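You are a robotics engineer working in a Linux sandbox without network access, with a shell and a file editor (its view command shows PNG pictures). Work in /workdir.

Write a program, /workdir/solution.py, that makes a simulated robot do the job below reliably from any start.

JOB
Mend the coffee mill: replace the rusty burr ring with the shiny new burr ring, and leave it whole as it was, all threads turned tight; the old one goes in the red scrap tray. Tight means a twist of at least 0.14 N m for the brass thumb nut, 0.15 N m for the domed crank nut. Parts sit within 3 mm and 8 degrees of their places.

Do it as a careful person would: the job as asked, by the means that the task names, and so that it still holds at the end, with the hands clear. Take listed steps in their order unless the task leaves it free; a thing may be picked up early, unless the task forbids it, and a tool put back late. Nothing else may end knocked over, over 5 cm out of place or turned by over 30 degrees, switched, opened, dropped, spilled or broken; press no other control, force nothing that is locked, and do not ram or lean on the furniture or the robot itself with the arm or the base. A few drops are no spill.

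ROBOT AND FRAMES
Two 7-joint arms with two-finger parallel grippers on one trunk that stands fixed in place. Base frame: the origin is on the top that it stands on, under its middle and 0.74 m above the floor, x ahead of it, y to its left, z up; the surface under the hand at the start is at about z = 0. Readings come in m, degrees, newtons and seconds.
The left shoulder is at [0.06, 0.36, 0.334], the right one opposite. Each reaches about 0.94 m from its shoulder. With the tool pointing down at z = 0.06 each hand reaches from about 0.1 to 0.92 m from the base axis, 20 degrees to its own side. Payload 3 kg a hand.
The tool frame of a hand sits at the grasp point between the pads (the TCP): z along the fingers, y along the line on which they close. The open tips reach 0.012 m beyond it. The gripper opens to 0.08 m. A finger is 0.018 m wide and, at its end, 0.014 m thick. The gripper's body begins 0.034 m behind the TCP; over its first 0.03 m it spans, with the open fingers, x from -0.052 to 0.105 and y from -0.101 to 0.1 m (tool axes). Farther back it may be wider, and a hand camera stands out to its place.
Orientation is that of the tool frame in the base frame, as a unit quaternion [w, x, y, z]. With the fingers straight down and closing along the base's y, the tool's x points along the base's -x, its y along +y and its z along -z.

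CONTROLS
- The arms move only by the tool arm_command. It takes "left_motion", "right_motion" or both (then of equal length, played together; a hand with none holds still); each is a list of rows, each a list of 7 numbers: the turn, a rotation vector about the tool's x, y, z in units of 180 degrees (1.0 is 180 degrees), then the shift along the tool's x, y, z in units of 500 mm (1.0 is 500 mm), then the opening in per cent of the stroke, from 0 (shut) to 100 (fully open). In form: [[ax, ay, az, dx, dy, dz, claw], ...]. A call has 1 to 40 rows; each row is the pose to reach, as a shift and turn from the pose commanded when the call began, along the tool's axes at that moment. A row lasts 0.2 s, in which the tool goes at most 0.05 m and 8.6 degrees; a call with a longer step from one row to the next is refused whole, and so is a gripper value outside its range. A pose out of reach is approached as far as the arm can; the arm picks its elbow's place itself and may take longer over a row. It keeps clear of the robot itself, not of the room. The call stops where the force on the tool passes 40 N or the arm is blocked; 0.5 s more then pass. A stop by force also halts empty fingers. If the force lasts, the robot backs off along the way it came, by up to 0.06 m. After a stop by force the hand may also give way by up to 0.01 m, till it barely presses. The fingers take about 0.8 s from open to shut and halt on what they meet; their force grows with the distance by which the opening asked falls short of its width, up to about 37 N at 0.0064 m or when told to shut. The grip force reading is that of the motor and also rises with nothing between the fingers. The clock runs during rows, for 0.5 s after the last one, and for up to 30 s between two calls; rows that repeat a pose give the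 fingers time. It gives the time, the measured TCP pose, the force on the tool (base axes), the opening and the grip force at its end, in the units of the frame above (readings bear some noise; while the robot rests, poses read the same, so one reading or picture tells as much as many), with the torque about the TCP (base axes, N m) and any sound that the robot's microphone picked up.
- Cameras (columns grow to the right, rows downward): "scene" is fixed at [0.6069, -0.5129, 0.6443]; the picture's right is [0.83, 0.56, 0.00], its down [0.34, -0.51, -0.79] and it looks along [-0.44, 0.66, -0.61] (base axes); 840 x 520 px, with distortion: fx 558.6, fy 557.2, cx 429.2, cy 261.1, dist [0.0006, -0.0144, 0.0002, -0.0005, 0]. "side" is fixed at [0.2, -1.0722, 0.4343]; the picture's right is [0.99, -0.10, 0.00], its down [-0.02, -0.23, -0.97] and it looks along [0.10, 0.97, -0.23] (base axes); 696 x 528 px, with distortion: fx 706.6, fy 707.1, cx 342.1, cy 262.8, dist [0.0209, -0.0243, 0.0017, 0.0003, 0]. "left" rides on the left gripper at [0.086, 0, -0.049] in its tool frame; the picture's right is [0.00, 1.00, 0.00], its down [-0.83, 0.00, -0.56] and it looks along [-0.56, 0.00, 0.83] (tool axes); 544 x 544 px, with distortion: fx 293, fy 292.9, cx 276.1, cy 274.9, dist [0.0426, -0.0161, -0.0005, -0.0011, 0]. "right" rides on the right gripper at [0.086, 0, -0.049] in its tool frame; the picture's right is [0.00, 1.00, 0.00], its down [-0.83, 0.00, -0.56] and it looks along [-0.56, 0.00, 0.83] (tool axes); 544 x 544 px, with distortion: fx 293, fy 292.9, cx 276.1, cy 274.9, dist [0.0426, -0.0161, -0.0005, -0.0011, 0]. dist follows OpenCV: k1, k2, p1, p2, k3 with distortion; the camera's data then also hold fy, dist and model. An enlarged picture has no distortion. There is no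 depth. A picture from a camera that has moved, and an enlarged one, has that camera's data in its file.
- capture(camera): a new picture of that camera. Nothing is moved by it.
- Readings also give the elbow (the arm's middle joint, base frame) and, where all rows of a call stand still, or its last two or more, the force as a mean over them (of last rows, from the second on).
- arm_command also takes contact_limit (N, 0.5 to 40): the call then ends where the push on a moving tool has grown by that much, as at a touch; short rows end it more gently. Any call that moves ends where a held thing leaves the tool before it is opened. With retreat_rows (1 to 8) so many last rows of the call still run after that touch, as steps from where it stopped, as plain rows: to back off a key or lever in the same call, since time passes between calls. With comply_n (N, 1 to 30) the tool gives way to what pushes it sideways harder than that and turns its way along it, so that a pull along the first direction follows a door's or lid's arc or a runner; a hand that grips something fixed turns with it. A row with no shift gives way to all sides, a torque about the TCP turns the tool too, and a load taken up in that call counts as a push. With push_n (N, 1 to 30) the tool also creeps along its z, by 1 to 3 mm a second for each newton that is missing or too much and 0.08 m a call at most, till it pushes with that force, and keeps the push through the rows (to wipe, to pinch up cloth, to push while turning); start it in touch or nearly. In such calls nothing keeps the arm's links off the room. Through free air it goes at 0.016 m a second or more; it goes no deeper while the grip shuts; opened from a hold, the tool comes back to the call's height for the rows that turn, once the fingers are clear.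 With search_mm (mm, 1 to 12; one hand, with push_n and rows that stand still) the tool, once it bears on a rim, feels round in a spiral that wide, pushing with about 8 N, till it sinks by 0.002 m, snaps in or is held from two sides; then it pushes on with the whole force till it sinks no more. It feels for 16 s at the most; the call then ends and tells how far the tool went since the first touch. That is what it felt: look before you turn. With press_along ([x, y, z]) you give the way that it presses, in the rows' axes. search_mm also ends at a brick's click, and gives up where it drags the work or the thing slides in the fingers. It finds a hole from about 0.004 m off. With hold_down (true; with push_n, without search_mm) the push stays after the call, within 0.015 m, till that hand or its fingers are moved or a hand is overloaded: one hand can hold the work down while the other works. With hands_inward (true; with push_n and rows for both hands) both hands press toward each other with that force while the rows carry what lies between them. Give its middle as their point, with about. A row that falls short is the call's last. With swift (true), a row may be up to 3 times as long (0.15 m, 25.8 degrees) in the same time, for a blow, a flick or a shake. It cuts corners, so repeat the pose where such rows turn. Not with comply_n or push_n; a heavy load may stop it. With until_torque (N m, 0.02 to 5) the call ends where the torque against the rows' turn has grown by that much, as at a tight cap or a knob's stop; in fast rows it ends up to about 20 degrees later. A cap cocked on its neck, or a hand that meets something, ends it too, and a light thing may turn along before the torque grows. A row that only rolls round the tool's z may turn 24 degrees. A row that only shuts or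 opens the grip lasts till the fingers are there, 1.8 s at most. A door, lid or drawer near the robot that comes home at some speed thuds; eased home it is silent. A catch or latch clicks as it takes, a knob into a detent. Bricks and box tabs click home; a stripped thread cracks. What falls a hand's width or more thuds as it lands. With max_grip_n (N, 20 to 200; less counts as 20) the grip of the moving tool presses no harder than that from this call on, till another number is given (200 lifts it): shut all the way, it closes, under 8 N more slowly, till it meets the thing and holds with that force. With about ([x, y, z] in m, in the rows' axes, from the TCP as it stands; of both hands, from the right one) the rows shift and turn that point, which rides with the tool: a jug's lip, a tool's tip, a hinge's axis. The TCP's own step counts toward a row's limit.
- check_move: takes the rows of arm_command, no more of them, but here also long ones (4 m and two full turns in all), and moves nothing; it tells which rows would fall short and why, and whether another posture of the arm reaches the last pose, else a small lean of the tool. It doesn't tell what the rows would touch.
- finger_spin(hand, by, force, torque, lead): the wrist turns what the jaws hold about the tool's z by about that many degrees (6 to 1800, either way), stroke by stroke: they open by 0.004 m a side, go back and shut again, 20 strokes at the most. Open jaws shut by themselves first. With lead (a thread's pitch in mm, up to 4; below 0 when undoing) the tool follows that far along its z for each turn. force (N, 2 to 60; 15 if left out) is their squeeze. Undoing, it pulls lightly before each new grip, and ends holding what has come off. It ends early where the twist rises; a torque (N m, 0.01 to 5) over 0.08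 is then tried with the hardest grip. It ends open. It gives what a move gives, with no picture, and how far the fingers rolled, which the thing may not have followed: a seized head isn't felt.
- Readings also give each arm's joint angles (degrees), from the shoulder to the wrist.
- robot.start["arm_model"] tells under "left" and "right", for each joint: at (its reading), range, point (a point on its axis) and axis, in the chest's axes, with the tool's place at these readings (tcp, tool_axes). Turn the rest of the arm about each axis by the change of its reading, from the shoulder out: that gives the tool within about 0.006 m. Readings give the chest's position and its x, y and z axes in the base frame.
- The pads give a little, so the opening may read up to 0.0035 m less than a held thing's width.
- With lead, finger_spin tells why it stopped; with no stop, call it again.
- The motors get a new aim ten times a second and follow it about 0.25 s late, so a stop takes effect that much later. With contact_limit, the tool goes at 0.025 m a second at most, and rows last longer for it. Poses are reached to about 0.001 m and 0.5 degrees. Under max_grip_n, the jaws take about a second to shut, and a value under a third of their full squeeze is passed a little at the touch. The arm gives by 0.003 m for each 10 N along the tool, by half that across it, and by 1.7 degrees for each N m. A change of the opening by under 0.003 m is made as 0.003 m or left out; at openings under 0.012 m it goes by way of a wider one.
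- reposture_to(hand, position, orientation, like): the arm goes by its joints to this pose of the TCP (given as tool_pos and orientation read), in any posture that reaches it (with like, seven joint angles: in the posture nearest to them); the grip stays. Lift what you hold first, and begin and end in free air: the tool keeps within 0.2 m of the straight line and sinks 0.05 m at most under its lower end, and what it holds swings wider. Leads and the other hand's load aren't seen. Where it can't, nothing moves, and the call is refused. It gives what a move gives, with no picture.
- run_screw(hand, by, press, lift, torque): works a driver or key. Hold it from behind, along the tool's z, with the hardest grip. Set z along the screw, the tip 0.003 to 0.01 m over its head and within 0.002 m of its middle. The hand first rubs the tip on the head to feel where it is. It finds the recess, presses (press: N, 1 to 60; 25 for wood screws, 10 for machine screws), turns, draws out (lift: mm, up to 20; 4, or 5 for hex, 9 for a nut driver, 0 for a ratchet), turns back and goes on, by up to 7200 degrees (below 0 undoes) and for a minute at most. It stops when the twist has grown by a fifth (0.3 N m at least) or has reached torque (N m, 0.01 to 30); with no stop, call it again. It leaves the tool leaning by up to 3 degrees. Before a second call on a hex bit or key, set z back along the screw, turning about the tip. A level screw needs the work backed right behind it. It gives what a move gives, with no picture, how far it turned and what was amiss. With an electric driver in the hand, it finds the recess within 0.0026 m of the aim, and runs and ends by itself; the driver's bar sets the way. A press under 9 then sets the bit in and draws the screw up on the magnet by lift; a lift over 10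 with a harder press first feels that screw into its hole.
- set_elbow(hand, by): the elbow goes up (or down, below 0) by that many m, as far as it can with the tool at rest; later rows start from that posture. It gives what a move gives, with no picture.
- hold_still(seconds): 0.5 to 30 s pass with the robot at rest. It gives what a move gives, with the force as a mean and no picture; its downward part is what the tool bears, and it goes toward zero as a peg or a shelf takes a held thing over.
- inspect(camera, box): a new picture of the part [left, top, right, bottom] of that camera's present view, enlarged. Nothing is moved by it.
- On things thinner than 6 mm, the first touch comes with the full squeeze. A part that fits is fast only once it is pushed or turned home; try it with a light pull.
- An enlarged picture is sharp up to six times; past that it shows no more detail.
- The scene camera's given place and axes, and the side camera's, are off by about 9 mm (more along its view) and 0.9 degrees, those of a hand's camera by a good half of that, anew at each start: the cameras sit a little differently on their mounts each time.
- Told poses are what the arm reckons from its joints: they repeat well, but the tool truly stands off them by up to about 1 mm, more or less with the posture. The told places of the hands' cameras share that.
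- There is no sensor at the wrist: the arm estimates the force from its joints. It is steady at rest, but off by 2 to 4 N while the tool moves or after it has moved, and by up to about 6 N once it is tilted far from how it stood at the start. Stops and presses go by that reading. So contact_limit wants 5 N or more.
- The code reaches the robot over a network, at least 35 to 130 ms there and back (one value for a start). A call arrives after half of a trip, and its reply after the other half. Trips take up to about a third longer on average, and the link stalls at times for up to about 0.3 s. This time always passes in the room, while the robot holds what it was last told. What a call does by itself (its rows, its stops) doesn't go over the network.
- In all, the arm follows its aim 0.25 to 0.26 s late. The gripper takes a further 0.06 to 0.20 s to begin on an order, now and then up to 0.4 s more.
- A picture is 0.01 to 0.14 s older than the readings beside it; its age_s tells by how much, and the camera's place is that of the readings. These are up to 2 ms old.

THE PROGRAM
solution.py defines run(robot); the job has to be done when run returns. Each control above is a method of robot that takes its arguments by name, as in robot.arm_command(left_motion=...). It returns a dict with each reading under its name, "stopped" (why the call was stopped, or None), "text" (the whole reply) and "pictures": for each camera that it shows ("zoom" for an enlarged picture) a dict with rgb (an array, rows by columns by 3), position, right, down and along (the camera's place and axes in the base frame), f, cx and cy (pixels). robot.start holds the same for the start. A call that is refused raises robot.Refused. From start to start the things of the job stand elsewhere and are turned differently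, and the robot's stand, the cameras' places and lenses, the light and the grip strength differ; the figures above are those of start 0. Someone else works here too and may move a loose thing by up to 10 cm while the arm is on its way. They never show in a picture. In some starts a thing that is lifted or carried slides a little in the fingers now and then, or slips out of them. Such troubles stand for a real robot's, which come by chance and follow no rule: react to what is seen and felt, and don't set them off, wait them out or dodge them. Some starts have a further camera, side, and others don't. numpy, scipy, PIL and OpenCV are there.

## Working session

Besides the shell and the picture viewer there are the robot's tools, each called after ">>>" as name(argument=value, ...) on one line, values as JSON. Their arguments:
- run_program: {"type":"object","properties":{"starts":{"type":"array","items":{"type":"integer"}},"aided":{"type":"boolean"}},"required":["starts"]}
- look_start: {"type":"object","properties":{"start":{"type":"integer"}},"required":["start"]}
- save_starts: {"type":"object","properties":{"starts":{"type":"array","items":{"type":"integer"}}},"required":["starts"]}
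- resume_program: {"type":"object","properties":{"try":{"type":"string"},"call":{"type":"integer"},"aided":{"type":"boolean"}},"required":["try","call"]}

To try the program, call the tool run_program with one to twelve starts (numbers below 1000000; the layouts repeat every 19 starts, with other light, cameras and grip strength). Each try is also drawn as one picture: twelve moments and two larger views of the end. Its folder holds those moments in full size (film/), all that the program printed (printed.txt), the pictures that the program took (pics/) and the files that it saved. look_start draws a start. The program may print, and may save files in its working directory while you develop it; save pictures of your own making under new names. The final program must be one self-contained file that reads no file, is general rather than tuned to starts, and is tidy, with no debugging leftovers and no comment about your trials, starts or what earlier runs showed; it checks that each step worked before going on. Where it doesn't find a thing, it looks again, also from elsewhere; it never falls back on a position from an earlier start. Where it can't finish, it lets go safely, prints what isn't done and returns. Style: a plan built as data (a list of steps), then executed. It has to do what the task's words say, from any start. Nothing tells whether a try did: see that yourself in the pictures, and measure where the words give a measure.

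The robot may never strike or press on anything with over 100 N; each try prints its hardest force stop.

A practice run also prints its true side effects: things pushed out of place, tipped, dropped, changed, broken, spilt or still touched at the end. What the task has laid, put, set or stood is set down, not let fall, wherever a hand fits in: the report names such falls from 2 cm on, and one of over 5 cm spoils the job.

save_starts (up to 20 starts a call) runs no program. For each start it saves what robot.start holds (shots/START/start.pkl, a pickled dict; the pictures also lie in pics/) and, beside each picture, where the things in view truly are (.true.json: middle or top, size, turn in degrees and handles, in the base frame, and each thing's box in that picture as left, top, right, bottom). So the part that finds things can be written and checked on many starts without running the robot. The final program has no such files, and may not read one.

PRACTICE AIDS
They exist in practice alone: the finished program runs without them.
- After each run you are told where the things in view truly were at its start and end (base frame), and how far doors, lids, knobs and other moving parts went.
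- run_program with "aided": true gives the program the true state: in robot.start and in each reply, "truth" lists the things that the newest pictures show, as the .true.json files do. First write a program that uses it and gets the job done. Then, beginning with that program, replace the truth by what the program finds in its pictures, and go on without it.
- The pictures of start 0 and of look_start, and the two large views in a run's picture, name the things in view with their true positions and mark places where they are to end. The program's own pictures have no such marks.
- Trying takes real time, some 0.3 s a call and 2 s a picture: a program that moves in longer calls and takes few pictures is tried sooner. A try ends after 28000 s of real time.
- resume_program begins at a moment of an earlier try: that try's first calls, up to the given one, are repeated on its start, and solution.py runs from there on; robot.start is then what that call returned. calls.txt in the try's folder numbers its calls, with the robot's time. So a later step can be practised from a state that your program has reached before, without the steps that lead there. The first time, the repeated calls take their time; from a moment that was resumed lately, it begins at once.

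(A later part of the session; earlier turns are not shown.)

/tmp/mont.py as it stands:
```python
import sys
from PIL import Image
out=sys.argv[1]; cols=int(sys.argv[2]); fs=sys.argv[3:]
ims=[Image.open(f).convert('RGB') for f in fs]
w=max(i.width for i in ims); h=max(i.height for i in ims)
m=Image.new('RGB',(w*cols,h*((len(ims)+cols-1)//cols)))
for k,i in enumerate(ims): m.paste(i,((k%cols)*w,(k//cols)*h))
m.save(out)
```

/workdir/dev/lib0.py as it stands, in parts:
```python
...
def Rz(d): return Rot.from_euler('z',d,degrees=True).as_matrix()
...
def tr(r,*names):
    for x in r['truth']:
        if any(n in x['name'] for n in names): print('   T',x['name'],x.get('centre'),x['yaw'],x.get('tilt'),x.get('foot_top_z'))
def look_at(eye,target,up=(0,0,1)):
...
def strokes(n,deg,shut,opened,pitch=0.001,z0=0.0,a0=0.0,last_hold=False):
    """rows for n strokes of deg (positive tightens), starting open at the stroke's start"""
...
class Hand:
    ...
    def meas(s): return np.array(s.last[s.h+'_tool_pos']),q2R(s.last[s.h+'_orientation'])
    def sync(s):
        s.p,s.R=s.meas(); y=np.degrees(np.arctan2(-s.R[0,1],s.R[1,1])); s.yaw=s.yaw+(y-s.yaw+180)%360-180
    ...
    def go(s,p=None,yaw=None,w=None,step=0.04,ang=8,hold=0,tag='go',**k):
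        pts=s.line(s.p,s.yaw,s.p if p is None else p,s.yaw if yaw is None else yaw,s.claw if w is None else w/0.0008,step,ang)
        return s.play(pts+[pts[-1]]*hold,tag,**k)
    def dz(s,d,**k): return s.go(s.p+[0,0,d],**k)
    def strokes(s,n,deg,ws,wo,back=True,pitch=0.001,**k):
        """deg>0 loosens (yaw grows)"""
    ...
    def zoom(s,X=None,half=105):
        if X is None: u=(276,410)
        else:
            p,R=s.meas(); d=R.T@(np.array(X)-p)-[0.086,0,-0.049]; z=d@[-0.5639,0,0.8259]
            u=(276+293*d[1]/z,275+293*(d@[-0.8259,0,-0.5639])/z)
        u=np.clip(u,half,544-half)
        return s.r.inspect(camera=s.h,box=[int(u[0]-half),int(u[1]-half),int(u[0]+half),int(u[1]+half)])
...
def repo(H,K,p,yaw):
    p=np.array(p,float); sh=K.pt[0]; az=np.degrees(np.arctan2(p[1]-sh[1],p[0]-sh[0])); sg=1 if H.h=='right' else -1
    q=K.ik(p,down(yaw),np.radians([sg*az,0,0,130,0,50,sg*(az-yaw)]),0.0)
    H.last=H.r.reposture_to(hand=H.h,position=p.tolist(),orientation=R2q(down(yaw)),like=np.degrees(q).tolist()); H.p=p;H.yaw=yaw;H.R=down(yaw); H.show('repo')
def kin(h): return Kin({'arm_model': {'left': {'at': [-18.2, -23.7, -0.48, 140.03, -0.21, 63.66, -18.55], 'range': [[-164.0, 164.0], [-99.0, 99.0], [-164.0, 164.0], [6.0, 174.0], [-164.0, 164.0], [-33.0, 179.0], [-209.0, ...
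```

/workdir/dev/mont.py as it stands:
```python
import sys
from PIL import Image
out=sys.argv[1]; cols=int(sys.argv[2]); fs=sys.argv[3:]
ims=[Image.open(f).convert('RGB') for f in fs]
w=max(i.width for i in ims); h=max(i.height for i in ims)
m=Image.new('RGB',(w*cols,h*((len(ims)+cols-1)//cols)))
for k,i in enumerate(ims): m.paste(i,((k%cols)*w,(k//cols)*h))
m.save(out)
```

View /workdir/start0/pics/000_scene.png

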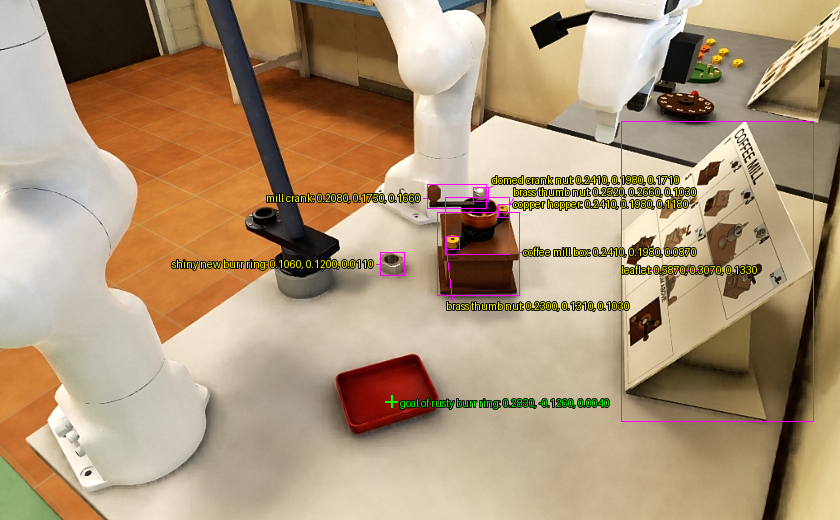

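```bash
cd /workdir; cat runs/011_start3/calls.txt | cut -c1-150; ls runs/011_start3 runs/011_start3/pics; cat runs/011_start3/printed.txt | cut -c1-260; cat shots/3/pics/000_scene.true.json | head -c 5000
```

```text
1 2.3 s arm_command
2 5.2 s arm_command
3 6.8 s arm_command
4 16.5 s arm_command
5 26.1 s arm_command
6 35.6 s arm_command
7 45.2 s arm_command
8 54.8 s arm_command
9 64.3 s arm_command
10 64.3 s inspect
11 74.2 s finger_spin
12 75.3 s arm_command
13 79.7 s reposture_to
14 81.5 s arm_command
15 83.3 s arm_command
16 84.5 s arm_command
17 86.5 s arm_command
18 89.2 s arm_command
19 90.3 s arm_command
20 90.4 s inspect
21 92.1 s arm_command
22 92.2 s inspect
23 93.8 s arm_command
24 94.7 s arm_command
25 94.8 s inspect
26 96.4 s arm_command
27 98.2 s arm_command
28 101.0 s arm_command
29 102.2 s arm_command
30 103.2 s arm_command
31 103.3 s inspect
32 104.8 s arm_command
33 106.4 s arm_command
34 107.5 s arm_command
35 107.6 s inspect
36 109.0 s arm_command
37 109.0 s inspect
38 109.8 s arm_command
39 113.0 s arm_command
40 113.7 s arm_command
41 116.9 s arm_command
42 117.6 s arm_command
43 120.8 s arm_command
44 121.5 s arm_command
45 124.7 s arm_command
runs/011_start3:
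calls.txt
film
film.png
pics
printed.txt
solution.py

runs/011_start3/pics:
032_zoom.json
032_zoom.png
035_zoom.json
035_zoom.png
038_zoom.json
038_zoom.png
045_zoom.json
045_zoom.png
050_zoom.json
050_zoom.png
052_zoom.json
052_zoom.png
go t75.3 p[0.2744 0.1695 0.2456] err[-0.3 -0.2  0.4] [-0.1 -0.1 -0. ] yaw290 F[0.1, -1.5, 0.2] T[0.06, -0.02, -0.19] w0.023 20.0 J[0, 29, 73, 118, -33, 58, -200]  
repo t79.7 p[ 0.32   -0.0802  0.2497] err[ 0.  -0.2 -0.3] [-0.2  0.   0.2] yaw90 F[-0.3, -1.7, 1.7] T[0.06, 0.15, -0.13] w0.023 20.0 J[47, -22, 0, 155, 0, 47, -43]  
go t81.5 p[ 0.3196 -0.0808  0.0199] err[-0.4 -0.8 -0.1] [-0.2  0.   0.2] yaw90 F[0.9, -3.0, 0.1] T[0.3, 0.05, -0.04] w0.023 20.5 J[47, 20, 0, 156, -1, 4, -42]  
go t83.3 p[ 0.3202 -0.0798  0.0147] err[0. 0. 0.] [0. 0. 0.] yaw90 F[-0.4, -1.8, 1.1] T[0.04, -0.11, -0.11] w0.023 20.3 J[47, 21, 0, 156, -2, 4, -42] stopped in row 6 (right hand): the force on the tool changed by as much as was asked; the commanded pose now l
   T domed crank nut [0.32, -0.08, 0.011] 16.0 0 [0.002, 0.021]
go t84.5 p[ 0.3202 -0.0798  0.0146] err[ 0.   0.  -0.1] [-0.2 -0.   0. ] yaw90 F[-0.5, -1.9, 1.5] T[0.05, -0.13, -0.12] w0.0399 0.0 J[47, 21, 0, 156, -2, 4, -42]  
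go t86.5 p[ 0.3199 -0.0809  0.2502] err[-0.1 -0.9  0.2] [ 0.   0.  -0.1] yaw90 F[1.6, -2.3, 0.1] T[0.13, 0.14, -0.16] w0.0399 0.0 J[44, -22, 3, 155, 1, 47, -44]  
go t89.2 p[0.2757 0.1692 0.2208] err[ 0.7 -0.8  0.8] [ 0.2  0.1 -0.3] yaw116 F[0.4, -0.5, 1.7] T[-0.19, 0.05, -0.06] w0.0349 0.1 J[54, 12, 14, 121, -4, 47, -45]  
go t90.3 p[0.2759 0.1691 0.1622] err[ 0.9 -0.9  1.2] [ 0.2  0.1 -0.3] yaw116 F[0.1, -2.1, -1.1] T[0.14, -0.06, -0.07] w0.0349 0.1 J[54, 18, 14, 123, -6, 40, -44]  
go t92.1 p[0.2758 0.1691 0.1623] err[ 0.8 -0.9  1.3] [ 0.2  0.1 -0.3] yaw116 F[-0.2, -2.4, -0.9] T[0.16, 0.01, -0.04] w0.0195 33.9 J[54, 18, 14, 123, -6, 40, -44]  
   T coffee mill box [0.275, 0.17, 0.087] -64.0 0 [0.0, 0.174]
   T mill crank [0.293, 0.133, 0.163] -64.0 5 [0.141, 0.186]
go t93.8 p[0.2759 0.1699 0.1769] err[ 0.9 -0.1  0.9] [ 0.2  0.1 -0.3] yaw116 F[1.1, -3.3, -1.6] T[0.16, -0.02, -0.29] w0.0195 34.1 J[54, 16, 14, 122, -6, 42, -44]  
   T coffee mill box [0.275, 0.17, 0.087] -64.0 0 [0.0, 0.174]
   T mill crank [0.293, 0.134, 0.178] -64.0 5 [0.155, 0.201]
go t94.7 p[0.2751 0.1696 0.2469] err[ 0.1 -0.4  0.9] [ 0.3  0.2 -0.3] yaw116 F[0.5, -2.1, -0.3] T[0.15, 0.01, -0.2] w0.0195 34.1 J[53, 10, 15, 120, -3, 51, -46]  
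   T coffee mill box [0.275, 0.17, 0.087] -64.0 0 [0.0, 0.174]
   T mill crank [0.292, 0.133, 0.248] -64.0 5 [0.225, 0.271]
go t96.4 p[ 0.1708 -0.0009  0.2403] err[ 0.8 -0.9  0.3] [ 0.1  0.2 -0.3] yaw130 F[0.5, 0.5, -0.7] T[-0.13, 0.11, -0.01] w0.0195 33.2 J[60, -23, 13, 157, 8, 46, -63]  
go t98.2 p[0.1699 0.0002 0.026 ] err[-0.1  0.2  0. ] [ 0.2 -0.2 -0.3] yaw130 F[0.4, -2.3, 0.8] T[0.16, 0.08, -0.08] w0.0195 33.8 J[64, 18, 4, 157, -18, 5, -43]  
   T mill crank [0.195, -0.031, 0.027] -50.0 4 [0.005, 0.05]
go t101.0 p[0.1701 0.0007 0.0144] err[0. 0. 0.] [0. 0. 0.] yaw130 F[0.8, -0.6, 2.1] T[0.06, 0.0, -0.04] w0.0193 34.0 J[66, 21, 2, 156, -20, 3, -42] stopped in row 10 (right hand): the force on the tool changed by as much as was asked; the commanded pose now li
   T mill crank [0.195, -0.03, 0.019] -51.0 0 [0.0, 0.037]
go t102.2 p[0.1702 0.0006 0.0144] err[ 0.1 -0.1  0. ] [ 0.1  0.2 -0. ] yaw130 F[0.4, -0.8, 1.8] T[0.06, -0.04, -0.07] w0.0353 0.0 J[65, 21, 4, 156, -19, 3, -43]  
go t103.2 p[ 0.1701 -0.0003  0.0734] err[ 0. -1. -1.] [ 0.1  0.2 -0. ] yaw130 F[2.5, -1.0, 0.2] T[0.09, 0.25, -0.05] w0.0353 0.2 J[53, 8, 17, 160, -9, 13, -50]  
   T mill crank [0.195, -0.03, 0.019] -51.0 0 [0.0, 0.037]
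go t104.8 p[ 0.1712 -0.0011  0.24  ] err[ 1.2 -1.1  0. ] [0.1 0.3 0.2] yaw130 F[-0.3, -0.2, 0.5] T[0.05, -0.05, -0.14] w0.0353 0.1 J[54, -24, 20, 157, 11, 46, -65]  
go t106.4 p[0.2117 0.191  0.2404] err[ 1.  -1.1  0.4] [-0.   0.5  0.2] yaw135 F[0.8, -1.9, 0.8] T[0.23, -0.02, -0.08] w0.0323 0.0 J[52, 11, 24, 120, -5, 50, -57]  
go t107.5 p[0.211  0.1918 0.1506] err[ 0.3 -0.3  0.6] [0.2 0.4 0.2] yaw135 F[-0.6, -2.0, -0.3] T[0.16, -0.08, -0.05] w0.0323 0.1 J[53, 20, 22, 122, -11, 39, -53]  
go t109.0 p[0.2104 0.1918 0.114 ] err[-0.3 -0.3  0. ] [0.2 0.4 0.2] yaw135 F[-1.2, -1.2, 1.6] T[-0.07, -0.17, -0.06] w0.0323 0.1 J[56, 24, 18, 122, -12, 35, -52]  
go t109.8 p[0.2104 0.1917 0.114 ] err[-0.3 -0.4  0. ] [0.2 0.4 0.2] yaw135 F[-1.3, -1.1, 1.9] T[-0.09, -0.2, -0.05] w0.0323 0.2 J[56, 24, 18, 122, -12, 35, -52]  
go t113.0 p[0.2106 0.1917 0.1145] err[-0.1 -0.4  0.5] [0.1 0.1 0.5] yaw187 F[2.1, -1.5, 2.4] T[0.08, 0.27, -0.1] w0.0323 0.1 J[46, 26, 28, 122, -21, 36, -99]  
   T coffee mill box [0.275, 0.17, 0.087] -64.0 0 [0.0, 0.174]
go t113.7 p[0.2107 0.1919 0.1108] err[-0.  -0.2 -0.2] [0.1 0.1 0.3] yaw187 F[1.0, -2.6, 3.9] T[0.14, 0.09, 0.01] w0.0323 0.0 J[46, 27, 28, 122, -21, 36, -98]  
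go t116.9 p[0.2107 0.1919 0.1114] err[-0.  -0.2  0.4] [0.2 0.3 0.1] yaw135 F[0.3, 0.8, 0.3] T[-0.36, -0.09, -0.03] w0.0323 0.1 J[55, 25, 20, 122, -14, 34, -51]  
   T coffee mill box [0.275, 0.17, 0.087] -64.0 0 [0.0, 0.174]
go t117.6 p[0.211  0.1919 0.1079] err[ 0.3 -0.2 -0.1] [0.2 0.3 0.2] yaw135 F[1.2, 0.7, 2.5] T[-0.28, 0.15, 0.04] w0.0323 0.1 J[55, 25, 19, 122, -14, 34, -51]  
go t120.8 p[0.2105 0.1915 0.1082] err[-0.2 -0.6  0.2] [ 0.1  0.1 -0.1] yaw187 F[1.0, -1.4, 1.9] T[-0.01, 0.2, -0.12] w0.0323 0.0 J[47, 27, 28, 122, -21, 36, -98]  
   T coffee mill box [0.275, 0.17, 0.087] -64.0 0 [0.0, 0.174]
go t121.5 p[0.2101 0.1914 0.105 ] err[-0.6 -0.7  0. ] [ 0.1  0.1 -0.2] yaw187 F[0.4, -1.3, 2.2] T[0.01, 0.25, -0.11] w0.0323 0.1 J[47, 27, 28, 122, -21, 35, -98]  
go t124.7 p[0.2108 0.1926 0.1051] err[0.1 0.5 0.1] [ 0.4  0.3 -0. ] yaw135 F[2.2, -0.9, 1.0] T[0.29, 0.2, -0.11] w0.0326 0.9 J[55, 26, 19, 122, -14, 34, -51]  
   T coffee mill box [0.275, 0.17, 0.087] -64.0 0 [0.0, 0.174]
{"time_s": 0.0, "things": [{"name": "coffee mill box", "centre": [0.275, 0.17, 0.087], "size": [0.136, 0.136, 0.174], "yaw": -64.0, "tilt": 0, "foot_top_z": [0.0, 0.174], "box": [303, 198, 399, 298]}, {"name": "grounds drawer", "centre": [0.26, 0.163, 0.031], "size": [0.082, 0.118, 0.037], "yaw": -64.0, "tilt": 0, "foot_top_z": [0.013, 0.05], "box": [348, 259, 385, 286]}, {"name": "shiny new burr ring", "centre": [0.262, -0.001, 0.011], "size": [0.046, 0.036, 0.022], "yaw": 11.0, "tilt": 0, "foot_top_z": [0.0, 0.022], "box": [428, 236, 449, 260]}, {"name": "copper hopper", "centre": [0.275, 0.17, 0.118], "size": [0.158, 0.064, 0.056], "yaw": -19.0, "tilt": 0, "foot_top_z": [0.09, 0.146], "box": [328, 203, 365, 280]}, {"name": "mill crank", "centre": [0.292, 0.134, 0.166], "size": [0.101, 0.024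, 0.037], "yaw": -64.0, "tilt": 0, "foot_top_z": [0.147, 0.184], "box": [341, 196, 388, 236]}, {"name": "brass thumb nut", "centre": [0.339, 0.148, 0.103], "size": [0.022, 0.022, 0.016], "yaw": -64.0, "tilt": 0, "foot_top_z": [0.095, 0.111], "box": [351, 198, 362, 212]}, {"name": "brass thumb nut", "centre": [0.211, 0.192, 0.103], "size": [0.022, 0.022, 0.016], "yaw": -64.0, "tilt": 0, "foot_top_z": [0.095, 0.111], "box": [333, 265, 346, 278]}, {"name": "domed crank nut", "centre": [0.275, 0.17, 0.171], "size": [0.024, 0.024, 0.019], "yaw": -64.0, "tilt": 0, "foot_top_z": [0.161, 0.18], "box": [337, 219, 351, 234]}, {"name": "rusty burr ring", "centre": [0.275, 0.17, 0.093], "size": [0.046, 0.036, 0.022], "yaw": -64.0, "tilt": 0, "foot_top_z": [0.082, 0.104], "box": [340, 231, 356, 241]}, {"name": "scrap", "top": [0.176, -0.197, 0.004], "size": [0.124, 0.094], "yaw": -63.0}, {"name": "leaflet", "centre": [0.49, 0.045, 0.133], "size": [0.42, 0.193, 0.265], "yaw": -92.0, "tilt": 0, "foot_top_z": [0.0, 0.265], "box": [276, 49, 511, 201]}]}
```

```bash
cd /workdir; cat dev/lib0.py > solution.py; cat >> solution.py <<'EOF'
def find(r,name,near=None):
    c=[x for x in r['truth'] if name in x['name']]
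    if near is not None: c.sort(key=lambda x:np.hypot(*(np.array(x['centre'][:2])-near[:2])))
    return c[0]
def fix(H,p):
    """closed loop on the measured pose"""
    m,_=H.meas(); d=np.array(p)-m; H.go(H.p+d,tag='fix')
def unscrew(H,B,yaw):
    H.go(B+[0,0,0.24],yaw-48,w=0.032); H.go(B+[0,0,0.15]); H.zoom(B+[0,0,0.105],90)
    H.go(B+[0,0,0.115],step=0.01); fix(H,B+[0,0,0.115])
    for i in range(8):
        H.strokes(3,95.6,0.018,0.030); tr(H.last,'box','thumb')
    H.strokes(3,95.6,0.018,0.030,back=False); tr(H.last,'box','thumb')
    H.dz(0.004,step=0.001,hold=2); tr(H.last,'box','thumb')
    H.dz(0.012,step=0.003,hold=2); tr(H.last,'box','thumb')
    H.go([*H.p[:2],0.25]); H.zoom(None,70)
def park(H,K,p,yaw,z):
    repo(H,K,[*p,0.25],yaw); H.go([*p,z+0.01]); H.go([*p,z],step=0.0015); tr(H.last,'thumb','hopper')
def run(robot):
    H=Hand(robot,'right'); H.yaw=135; H.sync(); K=kin('right')
    c=np.array([0.275,0.170,0]); B=c+Rz(161)@[0.068,0,0]
    unscrew(H,B,161)
    park(H,K,[0.14,0.11],120,0.0200); H.go(w=0.04); H.dz(0.04); H.zoom([0.14,0.11,0.01],70); H.go([0.14,0.11,0.25])
    robot.capture(camera='right'); r=robot.capture(camera='scene')
    n=find(r,'thumb',c-Rz(161)@[0.068,0,0]); A=np.array([*n['centre'][:2],0]); print(A)
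    unscrew(H,A,161)
    park(H,K,[0.31,-0.19],60,0.0200); H.go(w=0.04); H.dz(0.04); H.zoom([0.31,-0.19,0.01],70); H.go([0.31,-0.19,0.25])
    r=robot.capture(camera='scene'); tr(r,'')
    n=find(r,'box'); c=np.array([*n['centre'][:2],0]); y=n['yaw']+225
    H.go(c+[0,0,0.25],y,w=0.08); H.zoom(c+[0,0,0.1],130)
    H.go(c+[0,0,0.145],step=0.015); fix(H,c+[0,0,0.145]); H.zoom(c+[0,0,0.12],200)
    H.go(w=0); tr(H.last,'box','hopper')
    H.dz(0.02,step=0.002); tr(H.last,'box','hopper')
    H.go([*H.p[:2],0.28],step=0.01); tr(H.last,'box','hopper'); robot.capture(camera='right')
    repo(H,K,[0.45,-0.33,0.28],40); H.go([0.45,-0.33,0.065]); H.go([0.45,-0.33,0.0555],step=0.0015); tr(H.last,'hopper'); H.go(w=0.08); H.dz(0.08); robot.capture(camera='right'); H.dz(0.12)
    for y in (161,116,60):
        H.go(c+[0,0,0.26],y); H.zoom(c+[0,0,0.1],110)
    r=robot.capture(camera='scene'); tr(r,'')
EOF
sed -i "s/print('   T',x\['name'\],x.get('centre'),x\['yaw'\]/print('   T',x['name'],x.get('centre'),x.get('yaw')/" solution.py dev/lib0.py
```

```text
(no output)
```

>>> resume_program(try="011_start3", call=33, aided=true)

```text
start 3: the program ran to its end; ended at 350 s after 76 calls; force stops 3, the hardest at 49 N; side effects: none; picture: runs/014_start3/film.png
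truly, at the start (base frame, m): coffee mill box middle [0.275, 0.17, 0.087], turned -64.0 degrees; grounds drawer middle [0.26, 0.163, 0.031], turned -64.0 degrees; shiny new burr ring middle [0.262, -0.001, 0.011], turned 11.0 degrees; copper hopper middle [0.275, 0.17, 0.118], turned -19.0 degrees; mill crank middle [0.292, 0.134, 0.166], turned -64.0 degrees; brass thumb nut middle [0.339, 0.148, 0.103], turned -64.0 degrees; brass thumb nut middle [0.211, 0.192, 0.103], turned -64.0 degrees; domed crank nut middle [0.275, 0.17, 0.171], turned -64.0 degrees; rusty burr ring middle [0.275, 0.17, 0.093], turned -64.0 degrees; scrap top [0.176, -0.197, 0.004], turned -63.0 degrees; leaflet middle [0.49, 0.045, 0.133], turned -92.0 degrees
truly, at the end (base frame, m): coffee mill box middle [0.274, 0.171, 0.087], turned -64.0 degrees; grounds drawer middle [0.26, 0.164, 0.031], turned -64.0 degrees; shiny new burr ring middle [0.262, -0.001, 0.011], turned 11.0 degrees; copper hopper middle [0.45, -0.33, 0.028], turned -140.0 degrees; mill crank middle [0.195, -0.03, 0.019], turned -51.0 degrees; brass thumb nut middle [0.31, -0.19, 0.008], turned -137.0 degrees; brass thumb nut middle [0.171, 0.139, 0.008], turned -29.0 degrees; domed crank nut middle [0.321, -0.08, 0.01], turned 17.0 degrees; rusty burr ring middle [0.275, 0.171, 0.093], turned -64.0 degrees; scrap top [0.176, -0.197, 0.004], turned -63.0 degrees; leaflet middle [0.491, 0.045, 0.133], turned -92.0 degrees
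.2801] err[0.6 0.  0.1] [0.  0.1 0.2] yaw161 F[0.3, -1.3, -2.0] T[0.02, -0.05, -0.16] w0.0638 33.7 J[55, 7, 13, 117, -2, 56, -92]  
   T coffee mill box [0.274, 0.171, 0.087] -64.0 0 [0.0, 0.174]
   T copper hopper [0.275, 0.171, 0.253] -19.0 0 [0.225, 0.281]
repo t334.7 p[ 0.4499 -0.33    0.2804] err[-0.1  0.   0.4] [-0.1 -0.  -0. ] yaw40 F[0.1, -0.7, -0.7] T[-0.04, 0.09, -0.04] w0.0638 33.9 J[5, -24, -1, 151, -1, 52, -35]  stops so far: 3, the hardest a
go t336.6 p[ 0.4495 -0.3301  0.065 ] err[-0.5 -0.1 -0. ] [-0.1 -0.  -0. ] yaw40 F[0.1, -2.3, -0.3] T[0.15, 0.02, -0.07] w0.0638 34.4 J[5, 11, -1, 157, 0, 12, -36]  
go t338.5 p[ 0.45   -0.3301  0.0558] err[ 0.  -0.1  0.3] [-0.1 -0.  -0. ] yaw40 F[0.5, -2.6, -0.4] T[0.23, 0.11, -0.03] w0.0638 33.6 J[5, 13, -1, 156, 0, 11, -36]  
   T copper hopper [0.45, -0.331, 0.029] -140.0 0 [0.001, 0.057]
go t339.5 p[ 0.45   -0.3301  0.0559] err[ 0.  -0.1  0.4] [-0.1 -0.  -0. ] yaw40 F[0.7, -2.1, 1.3] T[0.14, 0.09, -0.12] w0.0798 0.2 J[5, 13, -1, 156, 0, 11, -36]  
go t340.6 p[ 0.4493 -0.3302  0.1359] err[-0.7 -0.2  0.4] [-0.1 -0.  -0. ] yaw40 F[-1.0, -1.0, 0.0] T[-0.01, -0.23, -0.18] w0.0798 0.1 J[5, -4, -1, 158, 0, 25, -35]  
go t341.9 p[ 0.45   -0.3297  0.2555] err[0.  0.3 0. ] [-0.2 -0.2 -0. ] yaw40 F[1.3, -0.2, -0.9] T[-0.01, 0.09, -0.08] w0.0798 0.0 J[5, -21, -1, 153, -1, 48, -35]  
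go t345.7 p[0.2734 0.171  0.26  ] err[-0.6  0.   0. ] [-0.3  0.1  0.1] yaw161 F[-0.2, -2.8, 1.9] T[0.3, -0.17, -0.07] w0.0798 0.0 J[45, 10, 24, 118, -5, 53, -90]  
go t347.5 p[0.2738 0.1707 0.2607] err[-0.2 -0.3  0.7] [ 0.2  0.  -0.2] yaw116 F[-0.9, -3.6, 1.2] T[0.27, -0.13, -0.11] w0.0798 0.0 J[48, 9, 21, 119, -4, 53, -45]  
go t349.5 p[0.274  0.1709 0.26  ] err[ 0.  -0.1  0. ] [ 0.2 -0.1  0. ] yaw60 F[-0.9, -2.1, 0.3] T[0.03, -0.13, -0.04] w0.0798 0.1 J[51, 9, 17, 119, -3, 52, 10]  
   T coffee mill box [0.274, 0.171, 0.087] -64.0 0 [0.0, 0.174]
   T grounds drawer [0.26, 0.164, 0.031] -64.0 0 [0.013, 0.05]
   T shiny new burr ring [0.262, -0.001, 0.011] 11.0 0 [0.0, 0.022]
   T copper hopper [0.45, -0.33, 0.028] -140.0 0 [0.0, 0.056]
   T mill crank [0.195, -0.03, 0.019] -51.0 0 [0.0, 0.037]
   T brass thumb nut [0.31, -0.19, 0.008] -137.0 0 [0.0, 0.016]
   T brass thumb nut [0.171, 0.139, 0.008] -29.0 180 [0.0, 0.016]
   T domed crank nut [0.321, -0.08, 0.01] 17.0 0 [0.0, 0.019]
   T rusty burr ring [0.275, 0.171, 0.093] -64.0 0 [0.082, 0.104]
   T scrap None -63.0 None None
   T leaflet [0.491, 0.045, 0.133] -92.0 0 [0.0, 0.265]
```

```bash
cd /workdir; cut -c1-200 runs/014_start3/printed.txt | grep -v "T brass" | head -90; ls runs/014_start3/pics; cat runs/014_start3/calls.txt | tail -50
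```

```text
go t107.5 p[0.2108 0.1924 0.2399] err[ 0.1  0.3 -0.1] [ 0.1 -0.2 -0.2] yaw113 F[-0.1, -1.1, -0.3] T[0.16, -0.07, -0.1] w0.0323 0.0 J[54, 11, 22, 120, -6, 50, -34]  
go t108.7 p[0.2105 0.1926 0.1508] err[-0.2  0.5  0.8] [ 0.1 -0.2  0.1] yaw113 F[-0.7, -0.9, 0.9] T[0.03, -0.16, -0.05] w0.0323 0.1 J[57, 20, 18, 122, -10, 39, -32]  
go t110.2 p[0.2108 0.1927 0.1151] err[0.1 0.6 0.1] [ 0.1 -0.2  0.1] yaw113 F[1.3, -2.7, 1.2] T[0.19, 0.13, 0.13] w0.0323 0.1 J[58, 24, 16, 122, -12, 35, -30]  
fix t110.9 p[0.2109 0.1926 0.1151] err[0.3 1.  0.2] [ 0.1 -0.2  0.1] yaw113 F[1.3, -2.6, 1.3] T[0.17, 0.13, 0.13] w0.0323 0.1 J[58, 24, 16, 122, -12, 35, -30]  
strokes t120.3 p[0.2105 0.1922 0.1159] err[-0.1  0.6  0.2] [ 0.3 -0.1 -0.4] yaw113 F[0.0, -3.2, 0.3] T[0.27, -0.09, -0.06] w0.03 0.0 J[57, 24, 17, 123, -12, 35, -30]  
   T coffee mill box [0.275, 0.17, 0.087] -64.0 0 [0.0, 0.174]
strokes t129.8 p[0.2105 0.1921 0.1162] err[-0.1  0.5 -0.3] [ 0.3 -0.1 -0.6] yaw113 F[0.3, 0.0, 1.2] T[-0.11, -0.08, 0.0] w0.0302 0.0 J[57, 24, 18, 123, -12, 35, -29]  
   T coffee mill box [0.274, 0.17, 0.087] -64.0 0 [0.0, 0.174]
strokes t139.4 p[0.2103 0.1919 0.1181] err[-0.3  0.3  0.8] [ 0.2 -0.4 -0.6] yaw113 F[-0.1, -0.6, -0.1] T[-0.06, -0.02, -0.08] w0.0301 0.0 J[57, 24, 18, 123, -13, 35, -29]  
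   T coffee mill box [0.274, 0.17, 0.087] -64.0 0 [0.0, 0.174]
strokes t148.9 p[0.2105 0.1927 0.1187] err[-0.1  1.1  0.6] [ 0.1 -0.1 -0.6] yaw113 F[0.6, -0.4, 0.2] T[-0.01, 0.13, -0.02] w0.03 0.0 J[58, 24, 16, 122, -11, 35, -30]  
   T coffee mill box [0.274, 0.17, 0.087] -64.0 0 [0.0, 0.174]
strokes t158.3 p[0.2105 0.1925 0.1195] err[-0.1  0.9  0.6] [ 0.1 -0.3 -0.6] yaw113 F[2.5, -0.6, 0.4] T[0.11, 0.24, -0.17] w0.0302 0.1 J[58, 24, 16, 122, -12, 35, -30]  
   T coffee mill box [0.274, 0.171, 0.087] -64.0 0 [0.0, 0.174]
strokes t168.0 p[0.2105 0.1924 0.1195] err[-0.1  0.8 -0.2] [ 0.2 -0.4 -0.4] yaw113 F[-0.1, -1.3, 1.2] T[0.03, -0.06, 0.07] w0.03 0.1 J[58, 24, 17, 123, -12, 35, -30]  
   T coffee mill box [0.274, 0.171, 0.087] -64.0 0 [0.0, 0.174]
strokes t177.3 p[0.2108 0.1923 0.1207] err[0.2 0.7 0.2] [ 0.2 -0.3 -0.7] yaw113 F[0.7, -0.9, 1.2] T[-0.02, 0.08, -0.12] w0.0302 0.2 J[58, 23, 16, 123, -12, 35, -30]  
   T coffee mill box [0.274, 0.171, 0.087] -64.0 0 [0.0, 0.174]
strokes t186.7 p[0.211  0.1926 0.1209] err[ 0.4  1.  -0.4] [ 0.1 -0.1 -0.6] yaw113 F[0.5, -1.4, 1.7] T[-0.03, 0.06, -0.18] w0.0302 0.2 J[57, 23, 17, 122, -12, 36, -30]  
   T coffee mill box [0.274, 0.172, 0.087] -64.0 0 [0.0, 0.174]
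strokes t194.7 p[0.2102 0.1933 0.1227] err[-0.4  1.7  0.6] [ 0.6 -0.3  0.4] yaw209 F[-1.4, 1.1, 0.9] T[0.27, -0.04, -0.01] w0.0209 18.7 J[42, 26, 33, 122, -24, 37, -118]  
   T coffee mill box [0.274, 0.171, 0.087] -64.0 0 [0.0, 0.174]
go t196.6 p[0.2104 0.1931 0.126 ] err[-0.2  1.5 -0.1] [ 0.5 -0.5  0.4] yaw209 F[0.2, 3.1, -1.4] T[0.01, -0.02, -0.11] w0.0209 18.7 J[41, 26, 34, 122, -24, 38, -118]  
   T coffee mill box [0.274, 0.171, 0.087] -64.0 0 [0.0, 0.174]
go t198.6 p[0.2105 0.1923 0.138 ] err[-0.1  0.7 -0.1] [ 0.3 -0.4 -0.1] yaw209 F[1.0, -0.5, -0.2] T[-0.01, 0.15, -0.24] w0.0209 19.1 J[40, 24, 34, 122, -22, 39, -118]  
   T coffee mill box [0.274, 0.171, 0.087] -64.0 0 [0.0, 0.174]
go t199.5 p[0.2104 0.1922 0.191 ] err[0. 0. 0.] [0. 0. 0.] yaw208 F[1.7, -2.3, -1.4] T[0.24, 0.21, -0.12] w0.0209 19.2 J[37, 18, 38, 122, -17, 45, -122]  right hand out of reach, approached as far as 
repo t202.3 p[0.1403 0.11   0.2496] err[ 0.3  0.  -0.4] [ 0.2  0.3 -0. ] yaw120 F[0.6, -2.1, -1.0] T[0.23, 0.14, -0.14] w0.0209 18.8 J[77, -6, 3, 138, 1, 47, -40]  
go t204.2 p[0.1404 0.1111 0.056 ] err[0. 0. 0.] [0. 0. 0.] yaw120 F[-0.3, -1.3, 0.9] T[0.05, -0.03, -0.09] w0.0209 18.7 J[78, 21, 2, 141, -1, 18, -39] stopped in row 6 (right hand): the force on the t
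go t208.6 p[0.1427 0.115  0.0487] err[0. 0. 0.] [0. 0. 0.] yaw119 F[-1.0, -2.4, 2.4] T[0.07, 0.02, -0.08] w0.0209 18.5 J[86, 22, -6, 142, -8, 12, -31] stopped in row 20 (right hand): the force on the 
   T copper hopper [0.274, 0.171, 0.118] -19.0 0 [0.09, 0.146]
go t209.5 p[0.1427 0.1157 0.0509] err[0. 0. 0.] [0. 0. 0.] yaw118 F[-0.1, -1.3, 2.5] T[0.08, -0.05, -0.11] w0.0399 0.1 J[84, 22, -3, 141, -6, 14, -32] stopped in row 1 (right hand): the force on the t
go t210.5 p[0.1423 0.1161 0.091 ] err[-0.4  0.4  0.1] [-0.1  0.3  0.2] yaw118 F[1.2, -0.2, 1.2] T[-0.08, 0.09, -0.14] w0.0399 0.2 J[78, 16, 2, 140, -1, 24, -38]  
go t211.9 p[0.1408 0.1101 0.2504] err[0.8 0.1 0.4] [0.1 0.4 0.2] yaw118 F[1.8, -0.8, -0.4] T[-0.02, 0.22, -0.28] w0.0399 0.1 J[76, -6, 4, 138, 1, 48, -39]  
[0.338 0.15  0.   ]
go t214.7 p[0.3378 0.1514 0.2395] err[-0.2  1.4 -0.5] [-0.1  0.3  0.1] yaw113 F[0.4, -1.0, 2.7] T[0.06, 0.0, -0.05] w0.0319 0.1 J[68, 12, -7, 118, 2, 51, -53]  
go t216.6 p[0.338  0.1517 0.1491] err[ 0.   1.7 -0.9] [-0.1  0.3  0.1] yaw113 F[0.5, -3.0, 1.1] T[0.17, -0.04, -0.01] w0.0319 0.1 J[66, 20, -5, 120, 3, 40, -54]  
go t218.0 p[0.3381 0.1513 0.1142] err[ 0.1  1.3 -0.8] [-0.1  0.3  0.1] yaw113 F[-0.2, -0.6, 0.4] T[0.05, -0.11, -0.01] w0.0319 0.0 J[66, 24, -4, 120, 4, 36, -54]  
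fix t218.8 p[0.338  0.1502 0.1154] err[ 0.1  1.5 -0.4] [-0.1  0.3  0.1] yaw113 F[0.2, -1.0, -1.2] T[0.09, -0.04, -0.16] w0.0319 0.1 J[66, 24, -4, 121, 4, 36, -54]  
strokes t228.1 p[0.3375 0.1498 0.1156] err[-0.4  1.1 -1. ] [-0.2  0.1 -0.4] yaw113 F[-0.1, -1.2, 0.2] T[0.13, -0.04, -0.22] w0.03 0.0 J[66, 24, -4, 121, 3, 36, -53]  
   T coffee mill box [0.274, 0.171, 0.087] -64.0 0 [0.0, 0.174]
strokes t238.1 p[0.3379 0.1502 0.117 ] err[-0.   1.5 -0.4] [-0.3  0.4 -0.3] yaw113 F[-0.7, -2.2, 0.2] T[0.06, -0.19, 0.04] w0.0302 0.1 J[66, 24, -5, 120, 4, 36, -54]  
   T coffee mill box [0.274, 0.171, 0.087] -64.0 0 [0.0, 0.174]
strokes t247.7 p[0.3376 0.1501 0.1172] err[-0.3  1.4 -1. ] [-0.   0.2 -0.2] yaw113 F[1.4, -3.7, 2.1] T[0.08, 0.1, 0.0] w0.0301 0.1 J[67, 24, -5, 121, 4, 36, -54]  
   T coffee mill box [0.274, 0.171, 0.087] -64.0 0 [0.0, 0.174]
strokes t256.8 p[0.3377 0.1497 0.118 ] err[-0.2  1.  -1. ] [-0.3  0.2 -0.6] yaw113 F[-0.3, -2.2, -0.3] T[0.13, 0.11, -0.09] w0.03 0.0 J[66, 24, -5, 121, 3, 36, -53]  
   T coffee mill box [0.274, 0.171, 0.087] -64.0 0 [0.0, 0.174]
strokes t266.2 p[0.3381 0.1495 0.119 ] err[ 0.2  0.8 -0.8] [-0.   0.4 -0.6] yaw113 F[-1.6, -2.3, -0.4] T[0.07, -0.07, -0.05] w0.0302 0.0 J[66, 24, -4, 121, 4, 36, -54]  
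   T coffee mill box [0.274, 0.171, 0.087] -64.0 0 [0.0, 0.174]
strokes t275.6 p[0.338  0.1501 0.1199] err[ 0.1  1.4 -0.7] [-0.4  0.5 -0.3] yaw113 F[1.2, -2.6, 1.5] T[0.26, 0.17, -0.15] w0.03 0.0 J[66, 24, -5, 120, 4, 37, -54]  
   T coffee mill box [0.274, 0.171, 0.087] -64.0 0 [0.0, 0.174]
strokes t285.5 p[0.3376 0.1503 0.121 ] err[-0.3  1.6 -0.4] [-0.   0.6 -0.2] yaw113 F[0.1, 0.2, 0.6] T[-0.07, -0.03, -0.04] w0.0302 0.0 J[65, 24, -4, 121, 3, 36, -54]  
   T coffee mill box [0.274, 0.171, 0.087] -64.0 0 [0.0, 0.174]
strokes t294.9 p[0.338  0.1498 0.1214] err[ 0.1  1.1 -0.8] [-0.2  0.3 -0.4] yaw113 F[-1.1, -0.5, -0.4] T[-0.04, -0.14, -0.1] w0.03 0.1 J[67, 24, -6, 120, 4, 36, -54]  
   T coffee mill box [0.274, 0.171, 0.087] -64.0 0 [0.0, 0.174]
strokes t303.1 p[0.338  0.1493 0.1221] err[ 0.1  0.6 -0.9] [-0.3  0.2  0.3] yaw209 F[1.7, 0.3, 0.8] T[-0.34, -0.03, -0.05] w0.0209 19.7 J[50, 24, 12, 120, -8, 37, -142]  
   T coffee mill box [0.274, 0.171, 0.087] -64.0 0 [0.0, 0.174]
go t304.8 p[0.3382 0.1499 0.1268] err[ 0.3  1.2 -0.2] [-0.2  0.2  0.2] yaw209 F[-0.2, 0.5, -1.8] T[-0.15, 0.0, -0.24] w0.0209 19.9 J[50, 23, 12, 120, -8, 37, -142]  
   T coffee mill box [0.274, 0.171, 0.087] -64.0 0 [0.0, 0.174]
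go t306.8 p[0.3378 0.1497 0.1379] err[-0.1  1.  -1.1] [-0.3  0.2  0.2] yaw209 F[-1.9, -0.9, -1.0] T[-0.1, -0.11, -0.24] w0.0209 19.6 J[49, 22, 12, 120, -7, 38, -142]  
   T coffee mill box [0.274, 0.171, 0.087] -64.0 0 [0.0, 0.174]
go t307.9 p[0.3387 0.1499 0.2495] err[ 0.8  1.2 -0.5] [-0.4  0.2  0.2] yaw209 F[-0.4, -1.6, 0.9] T[0.09, -0.07, -0.15] w0.0209 19.5 J[47, 11, 15, 117, -4, 52, -145]  
repo t311.7 p[ 0.3098 -0.1899  0.2502] err[-0.2  0.1  0.2] [0.  0.  0.2] yaw60 F[1.7, 0.4, 1.0] T[-0.14, 0.28, -0.03] w0.0209 19.8 J[34, -40, 1, 168, 0, 52, -26]  stops so far: 3, the hardest a
go t313.5 p[ 0.3098 -0.1896  0.0298] err[-0.2  0.4 -0.2] [0.  0.  0.3] yaw60 F[0.8, -0.1, 0.8] T[-0.12, 0.06, -0.12] w0.0209 19.1 J[34, 13, -1, 170, -2, -3, -24]  
go t315.4 p[ 0.3105 -0.1898  0.0207] err[0.5 0.2 0.7] [0.  0.  0.3] yaw60 F[2.3, 0.2, 1.9] T[-0.12, 0.31, -0.05] w0.0209 19.6 J[34, 15, -1, 169, -2, -5, -24]  
   T copper hopper [0.275, 0.171, 0.118] -19.0 0 [0.09, 0.146]
go t316.4 p[ 0.3104 -0.1898  0.0207] err[0.4 0.2 0.7] [0. 0. 0.] yaw60 F[2.6, -0.3, 3.0] T[-0.02, 0.19, -0.04] w0.0399 0.1 J[34, 15, -1, 169, -2, -4, -24]  
go t317.1 p[ 0.3093 -0.1904  0.0594] err[-0.7 -0.4 -0.6] [0. 0. 0.] yaw60 F[0.5, -1.3, 1.1] T[0.07, 0.12, -0.19] w0.0399 0.0 J[32, 4, 2, 172, -2, 4, -24]  
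go t318.8 p[ 0.31   -0.19    0.2503] err[0.  0.  0.3] [ 0.1 -0.1 -0.1] yaw60 F[0.9, -1.4, -1.2] T[0.08, 0.13, -0.13] w0.0399 0.1 J[34, -40, 1, 168, 1, 52, -26]  
   T coffee mill box [0.274, 0.171, 0.087] -64.0 0 [0.0, 0.174]
   T grounds drawer [0.26, 0.164, 0.031] -64.0 0 [0.013, 0.05]
   T shiny new burr ring [0.262, -0.001, 0.011] 11.0 0 [0.0, 0.022]
   T copper hopper [0.275, 0.171, 0.118] -19.0 0 [0.09, 0.146]
   T mill crank [0.195, -0.03, 0.019] -51.0 0 [0.0, 0.037]
   T domed crank nut [0.321, -0.08, 0.01] 17.0 0 [0.0, 0.019]
   T rusty burr ring [0.275, 0.171, 0.093] -64.0 0 [0.082, 0.104]
   T scrap None -63.0 None None
   T red scrap tray [0.176, -0.197, 0.011] -63.0 0 [0.0, 0.022]
   T leaflet [0.491, 0.045, 0.133] -92.0 0 [0.0, 0.265]
go t322.0 p[0.2739 0.1715 0.2506] err[-0.1  0.5  0.6] [-0.2  0.2  0.4] yaw161 F[1.6, -2.4, -0.1] T[0.16, 0.1, -0.03] w0.0799 0.1 J[58, 10, 11, 119, -2, 52, -92]  
go t324.3 p[0.2738 0.171  0.1448] err[-0.2  0.  -0.2] [0.  0.1 0.2] yaw161 F[1.0, -0.4, 1.1] T[-0.09, 0.01, 0.06] w0.0799 0.1 J[58, 20, 10, 122, -6, 38, -89]  
fix t325.0 p[0.2738 0.1709 0.1451] err[-0.4 -0.1 -0.1] [0.  0.1 0.2] yaw161 F[1.0, -0.3, 1.2] T[-0.1, 0.0, 0.07] w0.0799 0.1 J[58, 20, 10, 122, -6, 38, -89]  
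go t326.8 p[0.2738 0.1709 0.1451] err[-0.4 -0.1 -0.1] [0.  0.1 0.2] yaw161 F[0.4, -0.9, 1.8] T[-0.08, -0.1, 0.04] w0.0638 34.2 J[58, 20, 10, 122, -6, 38, -89]  
   T coffee mill box [0.274, 0.171, 0.087] -64.0 0 [0.0, 0.174]
   T copper hopper [0.274, 0.171, 0.118] -19.0 0 [0.09, 0.146]
go t329.4 p[0.274  0.1711 0.165 ] err[-0.2  0.1 -0.2] [-0.1  0.2  0.2] yaw161 F[0.9, -1.4, -1.9] T[0.06, 0.03, -0.1] w0.0638 33.8 J[57, 18, 11, 122, -5, 41, -90]  
   T coffee mill box [0.274, 0.171, 0.087] -64.0 0 [0.0, 0.174]
   T copper hopper [0.275, 0.171, 0.138] -19.0 0 [0.11, 0.166]
go t332.3 p[0.2748 0.171  0.2801] err[0.6 0.  0.1] [0.  0.1 0.2] yaw161 F[0.3, -1.3, -2.0] T[0.02, -0.05, -0.16] w0.0638 33.7 J[55, 7, 13, 117, -2, 56, -92]  
   T coffee mill box [0.274, 0.171, 0.087] -64.0 0 [0.0, 0.174]
053_zoom.json
053_zoom.png
078_zoom.json
078_zoom.png
085_zoom.json
085_zoom.png
087_right.json
087_right.png
088_scene.json
088_scene.png
091_zoom.json
091_zoom.png
111_zoom.json
111_zoom.png
117_zoom.json
117_zoom.png
119_scene.json
119_scene.png
121_zoom.json
121_zoom.png
124_zoom.json
124_zoom.png
128_right.json
128_right.png
135_right.json
135_right.png
138_zoom.json
138_zoom.png
140_zoom.json
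140_zoom.png
142_zoom.json
142_zoom.png
143_scene.json
143_scene.png
60 212.1 s capture
61 214.7 s arm_command
62 216.6 s arm_command
63 216.7 s inspect
64 218.0 s arm_command
65 218.8 s arm_command
66 228.1 s arm_command
67 238.1 s arm_command
68 247.7 s arm_command
69 256.8 s arm_command
70 266.2 s arm_command
71 275.6 s arm_command
72 285.5 s arm_command
73 294.9 s arm_command
74 303.1 s arm_command
75 304.8 s arm_command
76 306.8 s arm_command
77 307.9 s arm_command
78 308.1 s inspect
79 311.7 s reposture_to
80 313.5 s arm_command
81 315.4 s arm_command
82 316.4 s arm_command
83 317.1 s arm_command
84 317.2 s inspect
85 318.8 s arm_command
86 318.8 s capture
87 322.0 s arm_command
88 322.1 s inspect
89 324.3 s arm_command
90 325.0 s arm_command
91 325.1 s inspect
92 326.8 s arm_command
93 329.4 s arm_command
94 332.3 s arm_command
95 332.4 s capture
96 334.7 s reposture_to
97 336.6 s arm_command
98 338.5 s arm_command
99 339.5 s arm_command
100 340.6 s arm_command
101 340.7 s capture
102 341.9 s arm_command
103 345.7 s arm_command
104 345.7 s inspect
105 347.5 s arm_command
106 347.6 s inspect
107 349.5 s arm_command
108 349.6 s inspect
109 349.6 s capture
```

View /workdir/runs/014_start3/film.png

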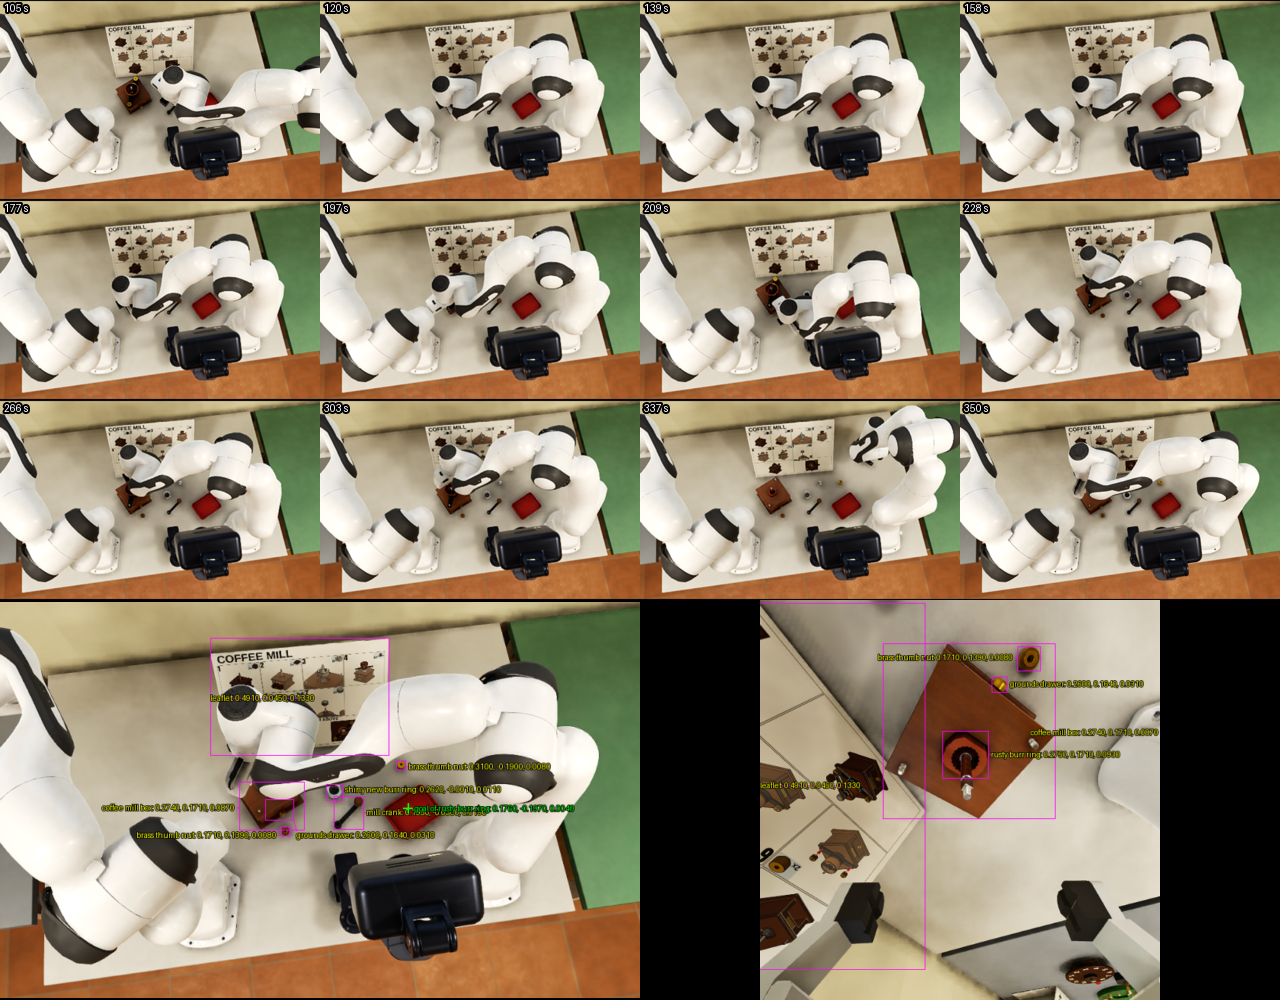

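```bash
cd /workdir; P=runs/014_start3/pics; python3 dev/mont.py /tmp/m.png 3 $P/053_zoom.png $P/078_zoom.png $P/091_zoom.png $P/111_zoom.png $P/117_zoom.png $P/121_zoom.png $P/124_zoom.png $P/128_right.png $P/135_right.png; python3 dev/mont.py /tmp/m2.png 3 $P/138_zoom.png $P/140_zoom.png $P/142_zoom.png; grep -n "out of reach" runs/014_start3/printed.txt | cut -c150-900
```

```text
 -122]  right hand out of reach, approached as far as the arm can: row 2 (row 2: the arm would meet the other arm; short by 0.022 m and 0.0 degrees) | 
```

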